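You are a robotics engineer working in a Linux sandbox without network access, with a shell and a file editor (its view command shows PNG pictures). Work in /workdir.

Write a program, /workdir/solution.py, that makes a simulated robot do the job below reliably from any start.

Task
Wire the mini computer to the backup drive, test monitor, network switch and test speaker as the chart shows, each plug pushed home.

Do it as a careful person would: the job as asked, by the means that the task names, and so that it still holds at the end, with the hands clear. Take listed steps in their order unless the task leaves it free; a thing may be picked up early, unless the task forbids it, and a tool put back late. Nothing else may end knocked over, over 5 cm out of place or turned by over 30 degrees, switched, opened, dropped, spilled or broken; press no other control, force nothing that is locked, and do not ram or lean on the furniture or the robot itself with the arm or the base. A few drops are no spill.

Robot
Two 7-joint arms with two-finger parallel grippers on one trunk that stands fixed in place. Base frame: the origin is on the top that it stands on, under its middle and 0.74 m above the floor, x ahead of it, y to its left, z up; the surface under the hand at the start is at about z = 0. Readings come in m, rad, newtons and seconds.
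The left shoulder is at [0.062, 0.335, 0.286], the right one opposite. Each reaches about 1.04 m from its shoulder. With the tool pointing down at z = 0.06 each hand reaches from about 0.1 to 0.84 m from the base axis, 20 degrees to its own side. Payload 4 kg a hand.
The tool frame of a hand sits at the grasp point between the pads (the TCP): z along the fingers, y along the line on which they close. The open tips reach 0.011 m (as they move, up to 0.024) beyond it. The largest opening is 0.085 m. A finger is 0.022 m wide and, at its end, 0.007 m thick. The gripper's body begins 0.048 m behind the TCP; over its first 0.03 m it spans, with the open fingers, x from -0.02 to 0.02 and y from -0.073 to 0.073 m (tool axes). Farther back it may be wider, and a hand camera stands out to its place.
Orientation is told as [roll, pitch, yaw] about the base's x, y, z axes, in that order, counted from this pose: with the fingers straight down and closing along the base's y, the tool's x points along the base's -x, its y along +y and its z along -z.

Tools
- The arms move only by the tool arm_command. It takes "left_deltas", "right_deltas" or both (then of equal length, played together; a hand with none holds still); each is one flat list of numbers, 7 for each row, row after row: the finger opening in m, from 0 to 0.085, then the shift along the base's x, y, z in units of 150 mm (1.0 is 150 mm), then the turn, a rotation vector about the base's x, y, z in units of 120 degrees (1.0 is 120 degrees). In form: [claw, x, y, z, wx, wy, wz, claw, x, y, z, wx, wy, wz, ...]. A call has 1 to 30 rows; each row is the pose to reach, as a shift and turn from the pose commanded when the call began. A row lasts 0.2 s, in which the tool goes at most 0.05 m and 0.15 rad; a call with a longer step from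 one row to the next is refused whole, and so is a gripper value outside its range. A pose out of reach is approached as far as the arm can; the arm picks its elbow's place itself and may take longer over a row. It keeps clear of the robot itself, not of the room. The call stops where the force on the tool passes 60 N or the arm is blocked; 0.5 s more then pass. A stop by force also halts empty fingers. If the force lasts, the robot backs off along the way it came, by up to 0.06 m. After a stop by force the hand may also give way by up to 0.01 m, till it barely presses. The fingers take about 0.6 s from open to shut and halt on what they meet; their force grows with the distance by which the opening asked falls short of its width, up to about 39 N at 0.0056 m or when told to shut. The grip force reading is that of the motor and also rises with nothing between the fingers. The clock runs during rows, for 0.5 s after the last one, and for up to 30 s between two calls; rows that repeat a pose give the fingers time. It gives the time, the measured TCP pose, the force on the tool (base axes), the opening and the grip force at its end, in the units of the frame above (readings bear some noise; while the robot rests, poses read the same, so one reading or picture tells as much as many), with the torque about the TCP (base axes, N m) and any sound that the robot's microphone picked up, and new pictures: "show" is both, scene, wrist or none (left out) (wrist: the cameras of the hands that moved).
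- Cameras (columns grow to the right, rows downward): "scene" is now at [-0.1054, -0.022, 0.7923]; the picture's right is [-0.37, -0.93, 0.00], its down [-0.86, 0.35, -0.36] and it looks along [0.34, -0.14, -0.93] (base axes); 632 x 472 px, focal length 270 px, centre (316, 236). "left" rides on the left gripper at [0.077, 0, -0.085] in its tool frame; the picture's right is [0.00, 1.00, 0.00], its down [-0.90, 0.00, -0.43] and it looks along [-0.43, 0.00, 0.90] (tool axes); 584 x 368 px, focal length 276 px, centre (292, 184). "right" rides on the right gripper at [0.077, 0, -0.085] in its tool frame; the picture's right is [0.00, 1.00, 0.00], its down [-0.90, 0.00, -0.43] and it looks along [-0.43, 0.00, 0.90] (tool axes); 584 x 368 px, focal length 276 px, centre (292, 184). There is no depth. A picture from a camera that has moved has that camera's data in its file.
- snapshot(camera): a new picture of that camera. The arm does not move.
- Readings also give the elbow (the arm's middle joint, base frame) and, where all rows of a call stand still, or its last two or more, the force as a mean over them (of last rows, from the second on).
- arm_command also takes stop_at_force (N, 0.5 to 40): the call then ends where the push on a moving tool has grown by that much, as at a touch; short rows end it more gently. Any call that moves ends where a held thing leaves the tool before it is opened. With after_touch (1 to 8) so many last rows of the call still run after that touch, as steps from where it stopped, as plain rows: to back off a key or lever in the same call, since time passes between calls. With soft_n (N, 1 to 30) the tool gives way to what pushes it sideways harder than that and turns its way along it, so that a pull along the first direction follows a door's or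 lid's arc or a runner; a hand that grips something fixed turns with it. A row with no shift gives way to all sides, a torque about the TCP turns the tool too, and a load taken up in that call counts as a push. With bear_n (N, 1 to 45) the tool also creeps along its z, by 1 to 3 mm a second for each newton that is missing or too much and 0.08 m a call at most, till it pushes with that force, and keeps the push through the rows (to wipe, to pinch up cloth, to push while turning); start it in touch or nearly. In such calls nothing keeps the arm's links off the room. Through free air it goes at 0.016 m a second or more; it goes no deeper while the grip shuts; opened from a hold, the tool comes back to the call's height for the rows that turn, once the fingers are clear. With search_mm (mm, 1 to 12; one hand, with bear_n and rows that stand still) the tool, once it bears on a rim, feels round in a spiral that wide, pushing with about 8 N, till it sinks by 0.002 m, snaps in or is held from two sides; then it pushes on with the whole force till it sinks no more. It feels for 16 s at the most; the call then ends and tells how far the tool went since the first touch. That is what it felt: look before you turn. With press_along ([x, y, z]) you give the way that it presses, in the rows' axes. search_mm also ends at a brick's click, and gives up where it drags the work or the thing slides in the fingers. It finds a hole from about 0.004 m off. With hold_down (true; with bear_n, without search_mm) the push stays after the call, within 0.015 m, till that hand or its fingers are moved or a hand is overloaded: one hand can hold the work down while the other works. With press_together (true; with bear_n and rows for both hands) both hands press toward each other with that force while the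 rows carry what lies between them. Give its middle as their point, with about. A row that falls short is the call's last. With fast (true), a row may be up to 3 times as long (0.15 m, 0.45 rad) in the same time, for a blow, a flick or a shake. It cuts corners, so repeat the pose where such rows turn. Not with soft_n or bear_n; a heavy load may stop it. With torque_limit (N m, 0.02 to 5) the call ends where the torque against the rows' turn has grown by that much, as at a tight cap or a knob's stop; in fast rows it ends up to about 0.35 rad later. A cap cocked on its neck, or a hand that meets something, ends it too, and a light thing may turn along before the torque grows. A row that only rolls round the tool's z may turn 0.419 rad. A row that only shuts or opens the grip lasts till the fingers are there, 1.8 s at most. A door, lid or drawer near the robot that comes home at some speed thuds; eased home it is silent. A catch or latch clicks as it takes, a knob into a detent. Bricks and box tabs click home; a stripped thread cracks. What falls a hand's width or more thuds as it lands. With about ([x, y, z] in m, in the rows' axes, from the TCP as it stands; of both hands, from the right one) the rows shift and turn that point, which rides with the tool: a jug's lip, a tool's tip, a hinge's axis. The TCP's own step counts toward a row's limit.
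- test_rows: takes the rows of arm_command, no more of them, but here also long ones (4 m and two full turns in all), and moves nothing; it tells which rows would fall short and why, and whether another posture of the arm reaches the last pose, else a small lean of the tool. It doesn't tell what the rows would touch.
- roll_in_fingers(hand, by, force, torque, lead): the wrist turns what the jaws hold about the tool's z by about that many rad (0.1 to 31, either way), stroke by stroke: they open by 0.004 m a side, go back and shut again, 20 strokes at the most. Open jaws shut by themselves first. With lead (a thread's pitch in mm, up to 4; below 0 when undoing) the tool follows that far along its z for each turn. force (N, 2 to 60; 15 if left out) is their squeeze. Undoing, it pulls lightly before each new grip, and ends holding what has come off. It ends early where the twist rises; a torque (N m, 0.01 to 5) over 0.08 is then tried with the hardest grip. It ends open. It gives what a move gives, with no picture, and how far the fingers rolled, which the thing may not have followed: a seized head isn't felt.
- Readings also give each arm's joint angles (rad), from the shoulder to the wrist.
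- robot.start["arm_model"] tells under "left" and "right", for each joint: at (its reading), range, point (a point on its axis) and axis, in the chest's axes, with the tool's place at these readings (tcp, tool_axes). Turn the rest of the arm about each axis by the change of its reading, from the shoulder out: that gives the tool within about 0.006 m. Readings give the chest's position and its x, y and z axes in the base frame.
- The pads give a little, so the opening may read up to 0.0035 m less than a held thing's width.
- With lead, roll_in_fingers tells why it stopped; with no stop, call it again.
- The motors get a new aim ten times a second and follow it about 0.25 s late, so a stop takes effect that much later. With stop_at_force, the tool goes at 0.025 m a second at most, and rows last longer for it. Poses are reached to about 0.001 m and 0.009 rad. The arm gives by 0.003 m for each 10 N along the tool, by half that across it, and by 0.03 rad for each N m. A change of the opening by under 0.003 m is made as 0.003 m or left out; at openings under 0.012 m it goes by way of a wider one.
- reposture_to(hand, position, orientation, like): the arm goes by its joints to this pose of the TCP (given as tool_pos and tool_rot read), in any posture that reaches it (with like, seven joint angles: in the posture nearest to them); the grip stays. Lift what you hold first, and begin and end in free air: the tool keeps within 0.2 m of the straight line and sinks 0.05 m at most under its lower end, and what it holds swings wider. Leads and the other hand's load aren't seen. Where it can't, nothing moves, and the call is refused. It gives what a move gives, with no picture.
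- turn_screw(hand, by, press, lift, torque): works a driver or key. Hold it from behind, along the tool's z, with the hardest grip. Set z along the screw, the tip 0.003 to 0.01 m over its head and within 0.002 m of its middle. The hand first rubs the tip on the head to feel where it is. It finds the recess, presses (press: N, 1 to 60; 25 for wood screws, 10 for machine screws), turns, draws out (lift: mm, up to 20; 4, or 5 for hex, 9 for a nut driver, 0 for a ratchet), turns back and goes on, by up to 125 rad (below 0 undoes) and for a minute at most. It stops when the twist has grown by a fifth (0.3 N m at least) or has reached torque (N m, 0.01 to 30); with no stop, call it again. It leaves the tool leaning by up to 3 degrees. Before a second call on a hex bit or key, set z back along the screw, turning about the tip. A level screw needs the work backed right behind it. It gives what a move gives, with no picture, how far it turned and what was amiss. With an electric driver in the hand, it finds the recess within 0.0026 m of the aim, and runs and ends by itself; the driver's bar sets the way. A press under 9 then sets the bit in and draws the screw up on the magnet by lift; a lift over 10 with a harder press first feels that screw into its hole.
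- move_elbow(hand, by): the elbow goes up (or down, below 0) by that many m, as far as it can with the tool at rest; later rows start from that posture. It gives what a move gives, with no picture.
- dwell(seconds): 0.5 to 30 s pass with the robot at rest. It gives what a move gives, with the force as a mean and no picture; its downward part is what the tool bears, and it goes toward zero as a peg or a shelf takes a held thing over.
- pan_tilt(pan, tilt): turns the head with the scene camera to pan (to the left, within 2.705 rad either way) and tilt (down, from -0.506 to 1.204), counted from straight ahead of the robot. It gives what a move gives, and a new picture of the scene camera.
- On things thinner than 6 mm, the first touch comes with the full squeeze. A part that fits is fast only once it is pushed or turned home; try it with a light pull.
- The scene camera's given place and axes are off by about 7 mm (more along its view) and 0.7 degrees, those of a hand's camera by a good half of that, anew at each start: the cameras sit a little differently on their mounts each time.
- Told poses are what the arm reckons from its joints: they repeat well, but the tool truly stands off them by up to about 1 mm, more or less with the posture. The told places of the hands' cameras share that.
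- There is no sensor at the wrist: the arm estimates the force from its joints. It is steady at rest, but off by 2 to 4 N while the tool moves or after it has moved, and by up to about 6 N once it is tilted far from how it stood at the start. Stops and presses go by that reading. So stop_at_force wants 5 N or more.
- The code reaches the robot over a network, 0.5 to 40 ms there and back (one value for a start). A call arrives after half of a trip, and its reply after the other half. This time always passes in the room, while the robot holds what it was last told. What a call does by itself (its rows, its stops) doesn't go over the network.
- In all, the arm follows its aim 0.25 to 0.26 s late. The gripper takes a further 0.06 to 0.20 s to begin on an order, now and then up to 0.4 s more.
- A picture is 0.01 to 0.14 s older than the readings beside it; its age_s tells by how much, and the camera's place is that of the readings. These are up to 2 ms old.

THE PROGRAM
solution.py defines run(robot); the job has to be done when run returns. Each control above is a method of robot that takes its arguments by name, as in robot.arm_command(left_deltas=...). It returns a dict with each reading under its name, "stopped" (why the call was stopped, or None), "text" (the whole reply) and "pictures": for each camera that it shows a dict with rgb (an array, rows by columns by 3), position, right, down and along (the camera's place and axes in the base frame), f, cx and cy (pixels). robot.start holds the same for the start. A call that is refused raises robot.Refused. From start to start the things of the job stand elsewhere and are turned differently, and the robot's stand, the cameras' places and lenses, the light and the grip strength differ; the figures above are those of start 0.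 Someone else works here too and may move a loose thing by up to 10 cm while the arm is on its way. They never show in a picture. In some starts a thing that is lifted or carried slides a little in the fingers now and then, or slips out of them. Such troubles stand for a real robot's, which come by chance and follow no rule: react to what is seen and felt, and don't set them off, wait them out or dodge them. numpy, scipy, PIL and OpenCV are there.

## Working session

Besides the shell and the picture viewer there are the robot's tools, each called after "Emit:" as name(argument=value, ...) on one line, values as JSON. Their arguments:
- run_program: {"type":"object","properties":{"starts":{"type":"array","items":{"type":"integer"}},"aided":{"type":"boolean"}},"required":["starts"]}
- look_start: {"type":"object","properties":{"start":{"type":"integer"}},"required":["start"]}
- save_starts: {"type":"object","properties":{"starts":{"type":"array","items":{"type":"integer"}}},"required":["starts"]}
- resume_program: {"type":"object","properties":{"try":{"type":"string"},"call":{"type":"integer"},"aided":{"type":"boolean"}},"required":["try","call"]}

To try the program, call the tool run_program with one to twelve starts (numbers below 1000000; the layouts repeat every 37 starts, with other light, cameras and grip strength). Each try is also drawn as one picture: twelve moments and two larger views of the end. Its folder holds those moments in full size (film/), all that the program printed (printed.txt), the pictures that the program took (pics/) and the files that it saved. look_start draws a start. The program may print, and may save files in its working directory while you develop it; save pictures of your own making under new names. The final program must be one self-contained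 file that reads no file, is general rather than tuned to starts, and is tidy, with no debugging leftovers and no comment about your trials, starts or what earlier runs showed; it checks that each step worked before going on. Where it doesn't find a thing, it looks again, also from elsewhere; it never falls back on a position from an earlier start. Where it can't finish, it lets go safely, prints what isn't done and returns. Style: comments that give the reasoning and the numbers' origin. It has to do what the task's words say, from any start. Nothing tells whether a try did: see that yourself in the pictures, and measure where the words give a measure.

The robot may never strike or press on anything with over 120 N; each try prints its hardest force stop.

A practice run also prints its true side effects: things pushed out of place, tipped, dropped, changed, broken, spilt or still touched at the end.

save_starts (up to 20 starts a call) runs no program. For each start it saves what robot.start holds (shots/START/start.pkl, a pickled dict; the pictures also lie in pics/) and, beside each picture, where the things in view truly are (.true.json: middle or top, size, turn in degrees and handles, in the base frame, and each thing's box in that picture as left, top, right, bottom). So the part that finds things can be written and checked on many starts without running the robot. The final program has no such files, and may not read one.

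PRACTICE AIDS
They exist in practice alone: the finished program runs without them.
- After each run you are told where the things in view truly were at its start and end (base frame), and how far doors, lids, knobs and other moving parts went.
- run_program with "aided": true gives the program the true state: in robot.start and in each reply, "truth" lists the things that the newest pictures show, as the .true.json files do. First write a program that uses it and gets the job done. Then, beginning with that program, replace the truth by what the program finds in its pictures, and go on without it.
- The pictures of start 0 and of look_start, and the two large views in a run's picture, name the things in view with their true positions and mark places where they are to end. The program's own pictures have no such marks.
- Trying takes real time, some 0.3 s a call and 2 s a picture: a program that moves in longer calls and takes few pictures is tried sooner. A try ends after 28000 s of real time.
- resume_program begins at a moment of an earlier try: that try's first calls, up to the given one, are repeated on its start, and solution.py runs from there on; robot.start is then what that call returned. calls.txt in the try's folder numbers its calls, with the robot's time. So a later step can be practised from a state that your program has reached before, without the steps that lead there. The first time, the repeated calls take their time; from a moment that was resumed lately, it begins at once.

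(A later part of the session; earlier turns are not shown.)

Emit:
run_program(starts=[0,1,3,11,14,19], aided=true)

```text
start 0: the program ran to its end; ended at 22 s after 6 calls; force stops 0; side effects: none; picture: runs/008_start0/film.png
truly, at the start (base frame, m): white usb lead middle [0.235, 0.106, 0.003]; white plug middle [0.256, 0.016, 0.006], turned -127.0 degrees; white plug middle [0.328, 0.112, 0.006], turned -127.0 degrees; red video lead middle [0.185, 0.13, 0.003]; red plug middle [0.314, -0.01, 0.006], turned -83.0 degrees; red plug middle [0.273, 0.3, 0.006], turned -83.0 degrees; yellow network lead middle [0.201, -0.213, 0.003]; yellow plug middle [0.285, -0.155, 0.007], turned -99.0 degrees; yellow plug middle [0.264, -0.293, 0.007], turned -99.0 degrees; green audio lead middle [0.2, -0.273, 0.003]; green plug middle [0.29, -0.092, 0.006], turned -83.0 degrees; green plug middle [0.332, -0.426, 0.006], turned -83.0 degrees; test speaker middle [0.447, -0.402, 0.075], turned -101.0 degrees; backup drive middle [0.454, 0.125, 0.055], turned -94.0 degrees; network switch middle [0.428, -0.254, 0.031], turned -91.0 degrees; mini computer middle [0.446, -0.052, 0.032], turned -93.0 degrees
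truly, at the end (base frame, m): white usb lead middle [0.235, 0.106, 0.003]; white plug middle [0.256, 0.016, 0.006], turned -127.0 degrees; white plug middle [0.328, 0.112, 0.006], turned -127.0 degrees; red video lead middle [0.185, 0.13, 0.003]; red plug middle [0.314, -0.01, 0.006], turned -83.0 degrees; red plug middle [0.273, 0.3, 0.006], turned -83.0 degrees; yellow network lead middle [0.201, -0.213, 0.003]; yellow plug middle [0.285, -0.155, 0.007], turned -99.0 degrees; yellow plug middle [0.264, -0.293, 0.007], turned -99.0 degrees; green audio lead middle [0.2, -0.273, 0.003]; green plug middle [0.29, -0.092, 0.006], turned -83.0 degrees; green plug middle [0.332, -0.426, 0.006], turned -83.0 degrees; mini computer middle [0.446, -0.052, 0.032], turned -93.0 degrees; network switch middle [0.428, -0.254, 0.031], turned -91.0 degrees; test monitor middle [0.433, 0.296, 0.101], turned -84.0 degrees; backup drive middle [0.454, 0.125, 0.055], turned -94.0 degrees
r)
    ~~~~~~~~~^^^^^^^
  File "solution.py", line 670, in park
    hand.reposture(PARKED[hand.side], route(hand, [PARKED[hand.side]])[1])
    ~~~~~~~~~~~~~~^^^^^^^^^^^^^^^^^^^^^^^^^^^^^^^^^^^^^^^^^^^^^^^^^^^^^^^^
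  File "solution.py", line 218, in reposture
    raise Setback(f"the {self.side} arm cannot change its posture") from refusal
<run_path>.Setback: the right arm cannot change its posture

start 1: the program ran to its end; ended at 11 s after 6 calls; force stops 0; side effects: none; picture: runs/008_start1/film.png
truly, at the start (base frame, m): white usb lead middle [0.239, 0.162, 0.003]; white plug middle [0.299, 0.092, 0.006], turned -99.0 degrees; white plug middle [0.318, 0.21, 0.006], turned -99.0 degrees; red video lead middle [0.206, 0.121, 0.003]; red plug middle [0.338, -0.016, 0.006], turned -81.0 degrees; red plug middle [0.287, 0.293, 0.006], turned -81.0 degrees; yellow network lead middle [0.272, -0.205, 0.003]; yellow plug middle [0.357, -0.147, 0.007], turned -99.0 degrees; yellow plug middle [0.336, -0.285, 0.007], turned -99.0 degrees; green audio lead middle [0.173, -0.185, 0.003]; green plug middle [0.241, 0.005, 0.006], turned -76.0 degrees; green plug middle [0.322, -0.321, 0.006], turned -76.0 degrees; test speaker middle [0.444, -0.377, 0.075], turned -98.0 degrees; network switch middle [0.458, -0.213, 0.031], turned -90.0 degrees; backup drive middle [0.439, 0.177, 0.055], turned -94.0 degrees; test monitor middle [0.458, 0.334, 0.101], turned -90.0 degrees
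truly, at the end (base frame, m): white usb lead middle [0.239, 0.162, 0.003]; white plug middle [0.299, 0.092, 0.006], turned -99.0 degrees; white plug middle [0.318, 0.21, 0.006], turned -99.0 degrees; red video lead middle [0.206, 0.121, 0.003]; red plug middle [0.338, -0.016, 0.006], turned -81.0 degrees; red plug middle [0.287, 0.293, 0.006], turned -81.0 degrees; yellow network lead middle [0.272, -0.205, 0.003]; yellow plug middle [0.357, -0.147, 0.007], turned -99.0 degrees; yellow plug middle [0.336, -0.285, 0.007], turned -99.0 degrees; green audio lead middle [0.173, -0.185, 0.003]; green plug middle [0.241, 0.005, 0.006], turned -76.0 degrees; green plug middle [0.322, -0.321, 0.006], turned -76.0 degrees; mini computer middle [0.443, -0.003, 0.032], turned -88.0 degrees; network switch middle [0.458, -0.213, 0.031], turned -90.0 degrees; test monitor middle [0.458, 0.334, 0.101], turned -90.0 degrees; backup drive middle [0.439, 0.177, 0.055], turned -94.0 degrees
r)
    ~~~~~~~~~^^^^^^^
  File "solution.py", line 670, in park
    hand.reposture(PARKED[hand.side], route(hand, [PARKED[hand.side]])[1])
    ~~~~~~~~~~~~~~^^^^^^^^^^^^^^^^^^^^^^^^^^^^^^^^^^^^^^^^^^^^^^^^^^^^^^^^
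  File "solution.py", line 218, in reposture
    raise Setback(f"the {self.side} arm cannot change its posture") from refusal
<run_path>.Setback: the right arm cannot change its posture

start 3: the program ran to its end; ended at 11 s after 6 calls; force stops 0; side effects: none; picture: runs/008_start3/film.png
truly, at the start (base frame, m): white usb lead middle [0.237, 0.156, 0.003]; white plug middle [0.265, 0.067, 0.006], turned -122.0 degrees; white plug middle [0.329, 0.169, 0.006], turned -122.0 degrees; red video lead middle [0.218, 0.199, 0.003]; red plug middle [0.329, 0.057, 0.006], turned -88.0 degrees; red plug middle [0.318, 0.369, 0.006], turned -88.0 degrees; yellow network lead middle [0.206, -0.167, 0.003]; yellow plug middle [0.25, -0.075, 0.007], turned -68.0 degrees; yellow plug middle [0.302, -0.204, 0.007], turned -68.0 degrees; green audio lead middle [0.181, -0.197, 0.003]; green plug middle [0.24, -0.004, 0.006], turned -73.0 degrees; green plug middle [0.337, -0.325, 0.006], turned -73.0 degrees; backup drive middle [0.444, 0.177, 0.055], turned -93.0 degrees; test speaker middle [0.457, -0.364, 0.075], turned -92.0 degrees; test monitor middle [0.458, 0.334, 0.101], turned -90.0 degrees; network switch middle [0.429, -0.223, 0.031], turned -90.0 degrees
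truly, at the end (base frame, m): white usb lead middle [0.237, 0.156, 0.003]; white plug middle [0.265, 0.067, 0.006], turned -122.0 degrees; white plug middle [0.329, 0.169, 0.006], turned -122.0 degrees; red video lead middle [0.218, 0.199, 0.003]; red plug middle [0.329, 0.057, 0.006], turned -88.0 degrees; red plug middle [0.318, 0.369, 0.006], turned -88.0 degrees; yellow network lead middle [0.206, -0.167, 0.003]; yellow plug middle [0.25, -0.075, 0.007], turned -68.0 degrees; yellow plug middle [0.302, -0.204, 0.007], turned -68.0 degrees; green audio lead middle [0.181, -0.197, 0.003]; green plug middle [0.24, -0.004, 0.006], turned -73.0 degrees; green plug middle [0.337, -0.325, 0.006], turned -73.0 degrees; network switch middle [0.429, -0.223, 0.031], turned -90.0 degrees; mini computer middle [0.445, -0.003, 0.032], turned -89.0 degrees; test monitor middle [0.458, 0.334, 0.101], turned -90.0 degrees; backup drive middle [0.444, 0.177, 0.055], turned -93.0 degrees
r)
    ~~~~~~~~~^^^^^^^
  File "solution.py", line 670, in park
    hand.reposture(PARKED[hand.side], route(hand, [PARKED[hand.side]])[1])
    ~~~~~~~~~~~~~~^^^^^^^^^^^^^^^^^^^^^^^^^^^^^^^^^^^^^^^^^^^^^^^^^^^^^^^^
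  File "solution.py", line 218, in reposture
    raise Setback(f"the {self.side} arm cannot change its posture") from refusal
<run_path>.Setback: the right arm cannot change its posture

start 11: the program ran to its end; ended at 23 s after 6 calls; force stops 0; side effects: none; picture: runs/008_start11/film.png
truly, at the start (base frame, m): white usb lead middle [0.154, -0.041, 0.003]; white plug middle [0.241, -0.076, 0.006], turned -72.0 degrees; white plug middle [0.203, 0.038, 0.006], turned -72.0 degrees; red video lead middle [0.097, -0.007, 0.003]; red plug middle [0.234, -0.14, 0.006], turned -79.0 degrees; red plug middle [0.175, 0.167, 0.006], turned -79.0 degrees; yellow network lead middle [0.168, -0.295, 0.003]; yellow plug middle [0.264, -0.257, 0.007], turned -112.0 degrees; yellow plug middle [0.213, -0.387, 0.007], turned -111.0 degrees; green audio lead middle [0.152, -0.353, 0.003]; green plug middle [0.259, -0.181, 0.006], turned -88.0 degrees; green plug middle [0.27, -0.517, 0.006], turned -88.0 degrees; test speaker middle [0.39, -0.512, 0.075], turned -95.0 degrees; backup drive middle [0.408, 0.031, 0.055], turned -90.0 degrees; wiring chart middle [0.615, -0.179, 0.133], turned -90.0 degrees; mini computer middle [0.384, -0.156, 0.032], turned -94.0 degrees
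truly, at the end (base frame, m): white usb lead middle [0.154, -0.041, 0.003]; white plug middle [0.241, -0.076, 0.006], turned -72.0 degrees; white plug middle [0.203, 0.038, 0.006], turned -72.0 degrees; red video lead middle [0.097, -0.007, 0.003]; red plug middle [0.234, -0.14, 0.006], turned -79.0 degrees; red plug middle [0.175, 0.167, 0.006], turned -79.0 degrees; yellow network lead middle [0.168, -0.295, 0.003]; yellow plug middle [0.264, -0.257, 0.007], turned -112.0 degrees; yellow plug middle [0.213, -0.387, 0.007], turned -111.0 degrees; green audio lead middle [0.152, -0.353, 0.003]; green plug middle [0.259, -0.181, 0.006], turned -88.0 degrees; green plug middle [0.27, -0.517, 0.006], turned -88.0 degrees; mini computer middle [0.384, -0.156, 0.032], turned -94.0 degrees; backup drive middle [0.408, 0.031, 0.055], turned -90.0 degrees; test monitor middle [0.377, 0.185, 0.101], turned -92.0 degrees; network switch middle [0.395, -0.369, 0.031], turned -89.0 degrees
r)
    ~~~~~~~~~^^^^^^^
  File "solution.py", line 670, in park
    hand.reposture(PARKED[hand.side], route(hand, [PARKED[hand.side]])[1])
    ~~~~~~~~~~~~~~^^^^^^^^^^^^^^^^^^^^^^^^^^^^^^^^^^^^^^^^^^^^^^^^^^^^^^^^
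  File "solution.py", line 218, in reposture
    raise Setback(f"the {self.side} arm cannot change its posture") from refusal
<run_path>.Setback: the right arm cannot change its posture

start 14: the program ran to its end; ended at 10 s after 6 calls; force stops 0; side effects: none; picture: runs/008_start14/film.png
truly, at the start (base frame, m): white usb lead middle [0.255, -0.016, 0.003]; white plug middle [0.347, -0.03, 0.006], turned -59.0 degrees; white plug middle [0.284, 0.073, 0.006], turned -58.0 degrees; red video lead middle [0.209, 0.186, 0.004]; red plug middle [0.314, 0.03, 0.006], turned -89.0 degrees; red plug middle [0.321, 0.342, 0.006], turned -90.0 degrees; yellow network lead middle [0.205, -0.129, 0.003]; yellow plug middle [0.295, -0.079, 0.007], turned -103.0 degrees; yellow plug middle [0.262, -0.215, 0.007], turned -103.0 degrees; green audio lead middle [0.176, -0.188, 0.003]; green plug middle [0.267, -0.007, 0.006], turned -82.0 degrees; green plug middle [0.308, -0.34, 0.006], turned -82.0 degrees; backup drive middle [0.458, 0.181, 0.055], turned -90.0 degrees; test monitor middle [0.458, 0.334, 0.101], turned -90.0 degrees; network switch middle [0.436, -0.222, 0.031], turned -92.0 degrees; test speaker middle [0.456, -0.356, 0.075], turned -89.0 degrees
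truly, at the end (base frame, m): white usb lead middle [0.255, -0.016, 0.003]; white plug middle [0.347, -0.03, 0.006], turned -59.0 degrees; white plug middle [0.284, 0.073, 0.006], turned -58.0 degrees; red video lead middle [0.209, 0.186, 0.004]; red plug middle [0.314, 0.03, 0.006], turned -89.0 degrees; red plug middle [0.321, 0.342, 0.006], turned -90.0 degrees; yellow network lead middle [0.205, -0.129, 0.003]; yellow plug middle [0.295, -0.079, 0.007], turned -103.0 degrees; yellow plug middle [0.262, -0.215, 0.007], turned -103.0 degrees; green audio lead middle [0.176, -0.188, 0.003]; green plug middle [0.267, -0.007, 0.006], turned -82.0 degrees; green plug middle [0.308, -0.34, 0.006], turned -82.0 degrees; network switch middle [0.436, -0.222, 0.031], turned -92.0 degrees; mini computer middle [0.454, -0.006, 0.032], turned -92.0 degrees; test monitor middle [0.458, 0.334, 0.101], turned -90.0 degrees; backup drive middle [0.458, 0.181, 0.055], turned -90.0 degrees
r)
    ~~~~~~~~~^^^^^^^
  File "solution.py", line 670, in park
    hand.reposture(PARKED[hand.side], route(hand, [PARKED[hand.side]])[1])
    ~~~~~~~~~~~~~~^^^^^^^^^^^^^^^^^^^^^^^^^^^^^^^^^^^^^^^^^^^^^^^^^^^^^^^^
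  File "solution.py", line 218, in reposture
    raise Setback(f"the {self.side} arm cannot change its posture") from refusal
<run_path>.Setback: the right arm cannot change its posture

start 19: the program ran to its end; ended at 10 s after 6 calls; force stops 0; side effects: none; picture: runs/008_start19/film.png
truly, at the start (base frame, m): white usb lead middle [0.25, 0.038, 0.006]; white plug middle [0.298, -0.036, 0.006], turned -88.0 degrees; white plug middle [0.293, 0.084, 0.006], turned -89.0 degrees; red video lead middle [0.192, 0.175, 0.003]; red plug middle [0.29, 0.013, 0.006], turned -87.0 degrees; red plug middle [0.276, 0.326, 0.006], turned -88.0 degrees; yellow network lead middle [0.159, -0.091, 0.005]; yellow plug middle [0.202, -0.007, 0.007], turned -74.0 degrees; yellow plug middle [0.256, -0.118, 0.007], turned -63.0 degrees; green audio lead middle [0.161, -0.131, 0.004]; green plug middle [0.251, 0.049, 0.006], turned -84.0 degrees; green plug middle [0.292, -0.286, 0.006], turned -85.0 degrees; backup drive middle [0.457, 0.176, 0.055], turned -90.0 degrees; mini computer middle [0.458, -0.001, 0.032], turned -90.0 degrees; network switch middle [0.45, -0.215, 0.031], turned -88.0 degrees; test monitor middle [0.458, 0.334, 0.101], turned -90.0 degrees
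truly, at the end (base frame, m): white usb lead middle [0.25, 0.038, 0.006]; white plug middle [0.298, -0.036, 0.006], turned -88.0 degrees; white plug middle [0.293, 0.084, 0.006], turned -89.0 degrees; red video lead middle [0.192, 0.175, 0.003]; red plug middle [0.29, 0.013, 0.006], turned -87.0 degrees; red plug middle [0.276, 0.326, 0.006], turned -88.0 degrees; yellow network lead middle [0.159, -0.091, 0.005]; yellow plug middle [0.202, -0.007, 0.007], turned -74.0 degrees; yellow plug middle [0.256, -0.118, 0.007], turned -63.0 degrees; green audio lead middle [0.161, -0.131, 0.004]; green plug middle [0.251, 0.049, 0.006], turned -84.0 degrees; green plug middle [0.292, -0.286, 0.006], turned -85.0 degrees; network switch middle [0.45, -0.215, 0.031], turned -88.0 degrees; mini computer middle [0.458, -0.001, 0.032], turned -90.0 degrees; test monitor middle [0.458, 0.334, 0.101], turned -90.0 degrees; backup drive middle [0.457, 0.176, 0.055], turned -90.0 degrees
r)
    ~~~~~~~~~^^^^^^^
  File "solution.py", line 670, in park
    hand.reposture(PARKED[hand.side], route(hand, [PARKED[hand.side]])[1])
    ~~~~~~~~~~~~~~^^^^^^^^^^^^^^^^^^^^^^^^^^^^^^^^^^^^^^^^^^^^^^^^^^^^^^^^
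  File "solution.py", line 218, in reposture
    raise Setback(f"the {self.side} arm cannot change its posture") from refusal
<run_path>.Setback: the right arm cannot change its posture
```

```bash
cd /workdir; ls; ls src; wc -l src/*.py exp_a.py harness.py; grep -h -A2 REFUSED runs/008_start*/out.txt | head -30
```

```text
ba1.py
ba2.py
ba3.py
base.py
build.py
dev.py
dims.py
exp_a.py
exp_common.py
exp_survey.py
faces.py
fing.py
fing2.py
fing3.py
fingers.pkl
harness.py
kin.py
m.py
m0.pkl
noise.py
off.py
out.txt
pics
runs
shots
solution.py
src
start0
t1.py
t2.py
t3.py
t4.py
t5.py
t6.py
t7.py
t8.py
util.py
v
05_facts.py
10_geometry.py
20_arm.py
30_facts.py
40_camera.py
45_print.py
50_plugs.py
60_bench.py
70_grip.py
80_job.py
    0 src/05_facts.py
   81 src/10_geometry.py
  140 src/20_arm.py
   32 src/30_facts.py
  117 src/40_camera.py
  126 src/45_print.py
  107 src/50_plugs.py
  106 src/60_bench.py
   55 src/70_grip.py
  227 src/80_job.py
   51 exp_a.py
   43 harness.py
 1085 total
#6 reposture_to REFUSED it found no way there; nothing moved
Traceback (most recent call last):
  File "solution.py", line 215, in reposture
--
#6 reposture_to REFUSED it found no way there; nothing moved
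Traceback (most recent call last):
  File "solution.py", line 215, in reposture
--
#6 reposture_to REFUSED it found no way there; nothing moved
Traceback (most recent call last):
  File "solution.py", line 215, in reposture
--
#6 reposture_to REFUSED it found no way there; nothing moved
Traceback (most recent call last):
  File "solution.py", line 215, in reposture
--
#6 reposture_to REFUSED it found no way there; nothing moved
Traceback (most recent call last):
  File "solution.py", line 215, in reposture
--
#6 reposture_to REFUSED it found no way there; nothing moved
Traceback (most recent call last):
  File "solution.py", line 215, in reposture
```

```bash
cd /workdir; cat src/10_geometry.py src/20_arm.py src/30_facts.py
```

```text
import collections
import functools
import itertools

import cv2
import numpy as np
from scipy import ndimage, optimize
from scipy.spatial.transform import Rotation

inv = np.linalg.inv


class Setback(Exception):
    """A step did not work; the caller looks again and tries anew."""


# ---------------------------------------------------------------- geometry
# Lengths are in m, angles in degrees, poses are 4 x 4 matrices. A plug's frame
# sits in the middle of its body's front, x along the tip and z up. A socket's
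# frame is that of a plug pushed home in it. A device's frame lies on the table
# under the middle of its front, x into the device.

def pose(x=0.0, y=0.0, z=0.0, yaw=0.0, lean=0.0, roll=0.0):
    """Positive lean lifts the x axis, so that a hanging hand points ahead."""
    result = np.eye(4)
    result[:3, :3] = Rotation.from_euler("ZXY", [yaw, roll, -lean], degrees=True).as_matrix()
    result[:3, 3] = x, y, z
    return result


DOWN = np.diag([-1.0, 1.0, -1.0, 1.0])  # the tool's axes with the fingers straight down


def place(frame, points):
    return np.asarray(points) @ frame[:3, :3].T + frame[:3, 3]


def heading(frame):
    return np.degrees(np.arctan2(frame[1, 0], frame[0, 0]))


def distance(a, b):
    return np.linalg.norm(a[:3, 3] - b[:3, 3])


def turn_between(a, b):
    return Rotation.from_matrix(b[:3, :3] @ a[:3, :3].T).as_rotvec()


def at_height(frame, z):
    result = frame.copy()
    result[2, 3] = z
    return result


def through(stops, step, turn_step=0.13):
    """Poses on straight lines through the stops, at most step (m) and turn_step (rad) apart."""
    way = stops[:1]
    for a, b in zip(stops, stops[1:]):
        turn = turn_between(a, b)
        count = int(max(distance(a, b) / step, np.linalg.norm(turn) / turn_step)) + 1
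        shares = np.arange(1, count + 1)[:, None] / count
        poses = np.tile(np.eye(4), (count, 1, 1))
        poses[:, :3, :3] = Rotation.from_rotvec(shares * turn).as_matrix() @ a[:3, :3]
        poses[:, :3, 3] = a[:3, 3] + shares * (b[:3, 3] - a[:3, 3])
        way += list(poses)
    return way


def box(xs, ys, zs):
    return np.array(list(itertools.product(xs, ys, zs)))


def minimize(cost, steps, tolerance):
    """The values near zero at which cost is least, and that cost; steps are the first ones tried."""
    simplex = np.r_[np.zeros((1, len(steps))), np.diag(steps)]
    fit = optimize.minimize(cost, simplex[0], method="Nelder-Mead",
                            options={"initial_simplex": simplex, "xatol": tolerance, "fatol": 1e-3})
    return fit.x, fit.fun


# -------------------------------------------------------------------- arms
# Link lengths, shoulder and joint ranges as robot.start["arm_model"] gives them.
UPPER_ARM, FOREARM, WRIST_TO_TCP = 0.421, 0.3143, 0.3095
SHOULDER = np.array([0.06, 0.33, 0.286])
JOINT_RANGE = np.array([3.05, 2.2, 3.05, np.inf, 3.05, 2.04, 3.05])
WRIST_REACH = 0.248, 0.725     # from the shoulder: elbow folded, elbow straight
SWIVELS = np.radians(np.arange(-70, 71, 5))
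MIRROR = {"left": 1, "right": -1}
OPEN = 0.085
FINGERTIP = 0.024              # how far the nearly shut fingers reach beyond the TCP


def postures(side, tool):
    """Joint angles that reach a tool pose, and a cost for each set of them.

    There are four sets, shoulder and wrist each bent this way or that, for each
    swivel of the elbow round the line from the shoulder to the wrist.
    """
    mirror = MIRROR[side]
    shoulder = SHOULDER * [1, mirror, 1]
    wrist = tool[:3, 3] - WRIST_TO_TCP * tool[:3, 2]
    reach = np.linalg.norm(wrist - shoulder)
    spare = min(reach - WRIST_REACH[0], WRIST_REACH[1] - reach)
    if spare < 0:
        return np.zeros((1, 7)), np.array([np.inf])
    axis = (wrist - shoulder) / reach
    sideways = np.array([-axis[1], axis[0], 0]) / np.hypot(*axis[:2])
    outward = np.outer(np.cos(SWIVELS), np.cross(axis, sideways)) + np.outer(np.sin(SWIVELS), sideways)
    along = (UPPER_ARM ** 2 - FOREARM ** 2 + reach ** 2) / (2 * reach)
    elbow = shoulder + along * axis + np.sqrt(UPPER_ARM ** 2 - along ** 2) * outward
    upper, fore, hinge = (elbow - shoulder) / UPPER_ARM, (wrist - elbow) / FOREARM, np.cross(outward, axis)

    def link(direction):
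        return Rotation.from_matrix(np.stack([np.cross(hinge, direction), hinge, direction], axis=2))

    def both_ways(angles):
        return angles, angles * [1, -1, 1] - np.pi * np.sign(angles) * [1, 0, 1]

    flange = Rotation.from_matrix(tool[:3, :3] * [-1, -1, 1])
    shoulders = both_ways(link(upper).as_euler("ZYZ"))
    wrists = both_ways((link(fore).inv() * flange).as_euler("ZYZ"))
    bend = np.arccos((upper * fore).sum(1))
    joints = np.vstack([np.c_[s, bend, w] for s in shoulders for w in wrists])
    joints *= [-mirror, 1, mirror, 1, mirror, 1, mirror]
    margin = (JOINT_RANGE - np.abs(joints)).min(1)
    # Best is an upright elbow, an untwisted arm, and room to every limit.
    cost = np.tile(4 * SWIVELS ** 2, 4) + 0.05 * (joints[:, 2] ** 2 + joints[:, 4] ** 2)
    cost += 20 * np.clip(0.45 - margin, 0, None) ** 2 + 2 * np.exp(-spare / 0.012)
    # A wall may stand close by on the left: the elbow keeps to its shoulder's line or the hand's.
    by_wall = np.tile(elbow[:, 1] > max(SHOULDER[1] + 0.03, tool[1, 3] + 0.05), 4)
    cost[(margin < 0.1) | by_wall] = np.inf
    return joints, cost


def route(hand, stops):
    """The cost of going straight from stop to stop, and the posture to begin in.

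    The last joint cannot turn through the back of its range, so the first
    posture decides whether the rest of the way can be gone.
    """
    way = through(stops, 0.05, 0.25)
    later, total = postures(hand.side, way[-1])
    for tool in way[-2::-1]:
        joints, cost = postures(hand.side, tool)
        jump = np.abs(joints[:, None] - later[None]).max(2)
        later, total = joints, cost + (total + np.where(jump < 0.8, 2 * jump ** 2, np.inf)).min(1)
        if total.min() == np.inf:
            break
    total = total / len(way) + 0.03 * np.abs(later - hand.joints).max(1)
    return total.min(), later[total.argmin()]


def hull(opening):
    """Points on the outside of a hand, in its tool frame."""
    half = opening / 2
    sections = [  # from z, to z, least x, most x, half width
        (FINGERTIP, -0.01, -0.011, 0.011, half + 0.009),
        (-0.01, -0.02, -0.0135, 0.0135, half + 0.02),
        (-0.02, -0.078, -0.02, 0.02, 0.06 + half / 3),
        (-0.078, -0.14, -0.0375, 0.0375, 0.025),    # the round base, as two slabs
        (-0.078, -0.14, -0.028, 0.028, 0.06),
        (-0.14, -0.3, -0.046, 0.046, 0.04),
        (-0.07, -0.11, 0.05, 0.1, 0.045)]           # the camera
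    return np.array([point for z0, z1, x0, x1, y in sections for point in itertools.product(
        (x0, x1), np.linspace(-y, y, 5), np.linspace(z0, z1, int((z0 - z1) / 0.012) + 2))])


class Hand:
    """One arm, with its readings and the pose that it was last told."""

    def __init__(self, robot, side):
        self.robot, self.side = robot, side
        self.mount = None    # the camera in the tool frame, once it has been measured
        self._read(robot.start)
        self.told, self.told_opening = self.at, OPEN

    def _read(self, reply):
        self.reply = reply
        self.at = np.eye(4)
        self.at[:3, :3] = Rotation.from_euler("xyz", reply[self.side + "_tool_rot"]).as_matrix() @ DOWN[:3, :3]
        self.at[:3, 3] = reply[self.side + "_tool_pos"]
        self.force = np.array(reply[self.side + "_ft_force"])
        self.opening = reply[self.side + "_opening"]
        self.joints = np.array(reply[self.side + "_joint angles"])

    def _rows(self, way):
        return {self.side + "_deltas": [float(value) for tool in way for value in (
            self.told_opening, *(tool[:3, 3] - self.told[:3, 3]) / 0.15,
            *turn_between(self.told, tool) / np.radians(120))]}

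    def move(self, *stops, opening=None, step=0.04, rest=0, look=False, **guard):
        """Goes straight through the stops and rests for some rows; tells whether it arrived."""
        if opening is not None:
            self.told_opening = opening
        stops = [self.told, *stops]
        way = through(stops, step)[1:] + stops[-1:] * rest
        for first in range(0, len(way), 30):
            part = way[first:first + 30]
            show = {"show": "wrist"} if look and first + 30 >= len(way) else {}
            self._read(self.robot.arm_command(**self._rows(part), **show, **guard))
            if self.reply["stopped"] or "out of reach" in self.reply["text"]:
                self.told = self.at    # the robot, too, goes on from where it got
                return False
            self.told = part[-1]
        return True

    def go(self, *stops, **options):
        if not self.move(*stops, **options):
            raise Setback(f"the {self.side} arm was stopped on its way")

    def reposture(self, tool, joints):
        angles = Rotation.from_matrix((tool @ DOWN)[:3, :3]).as_euler("xyz")
        try:
            self._read(self.robot.reposture_to(hand=self.side, position=tool[:3, 3].tolist(),
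                                               orientation=angles.tolist(), like=joints.tolist()))
        except self.robot.Refused as refusal:
            raise Setback(f"the {self.side} arm cannot change its posture") from refusal
        self.told = self.at if self.reply["stopped"] else tool


# ------------------------------------------------------ the things of the job
# Sizes as measured in close pictures of the hand cameras.
Lead = collections.namedtuple("Lead", "width height tip tip_width tip_height")
LEADS = {"white": Lead(0.017, 0.011, 0.009, 0.012, 0.0045),
         "red": Lead(0.021, 0.012, 0.009, 0.014, 0.0045),
         "yellow": Lead(0.014, 0.013, 0.013, 0.0117, 0.008),
         "green": Lead(0.011, 0.011, 0.014, 0.0035, 0.0035)}
BODY = 0.030            # length of every plug's body
SOCKET_HEIGHT, LABEL_HEIGHT, NAME_HEIGHT = 0.036, 0.052, 0.011

# A socket: its lead, its place to the left of the front's middle, its label's type size.
Socket = collections.namedtuple("Socket", "lead left type_size")
# A device: the name on its front with its type size, +1 for light print and -1 for dark,
# its sockets by label, and its solid parts as (front, back, width, top).
Device = collections.namedtuple("Device", "name type_size ink sockets boxes")
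DEVICES = {
    "computer": Device("MINI COMPUTER", 0.0107, -1, {
        "USB 1": Socket("white", 0.094, 0.0091), "USB 2": Socket("white", 0.062, 0.0091),
        "VIDEO": Socket("red", 0.022, 0.0086), "OUT": Socket("green", -0.018, 0.0108),
        "MIC": Socket("green", -0.050, 0.0108), "LAN": Socket("yellow", -0.088, 0.0108)},
        [(0, 0.12, 0.232, 0.064)]),
    "drive": Device("BACKUP DRIVE", 0.0077, 1, {"USB": Socket("white", 0, 0.0108)},
                    [(0, 0.12, 0.072, 0.11)]),
    "monitor": Device("TEST MONITOR", 0.0108, 1, {"VIDEO": Socket("red", 0, 0.0086)},
                      [(0, 0.12, 0.164, 0.062), (0.07, 0.12, 0.2, 0.202)]),
    "switch": Device("NETWORK SWITCH", 0.0093, 1, {
        str(n + 1): Socket("yellow", 0.048 - 0.032 * n, 0.0108) for n in range(4)},
        [(0, 0.12, 0.132, 0.062)]),
    "speaker": Device("TEST SPEAKER", 0.0102, 1, {"IN": Socket("green", 0, 0.0108)},
                      [(0, 0.12, 0.092, 0.15)])}
```

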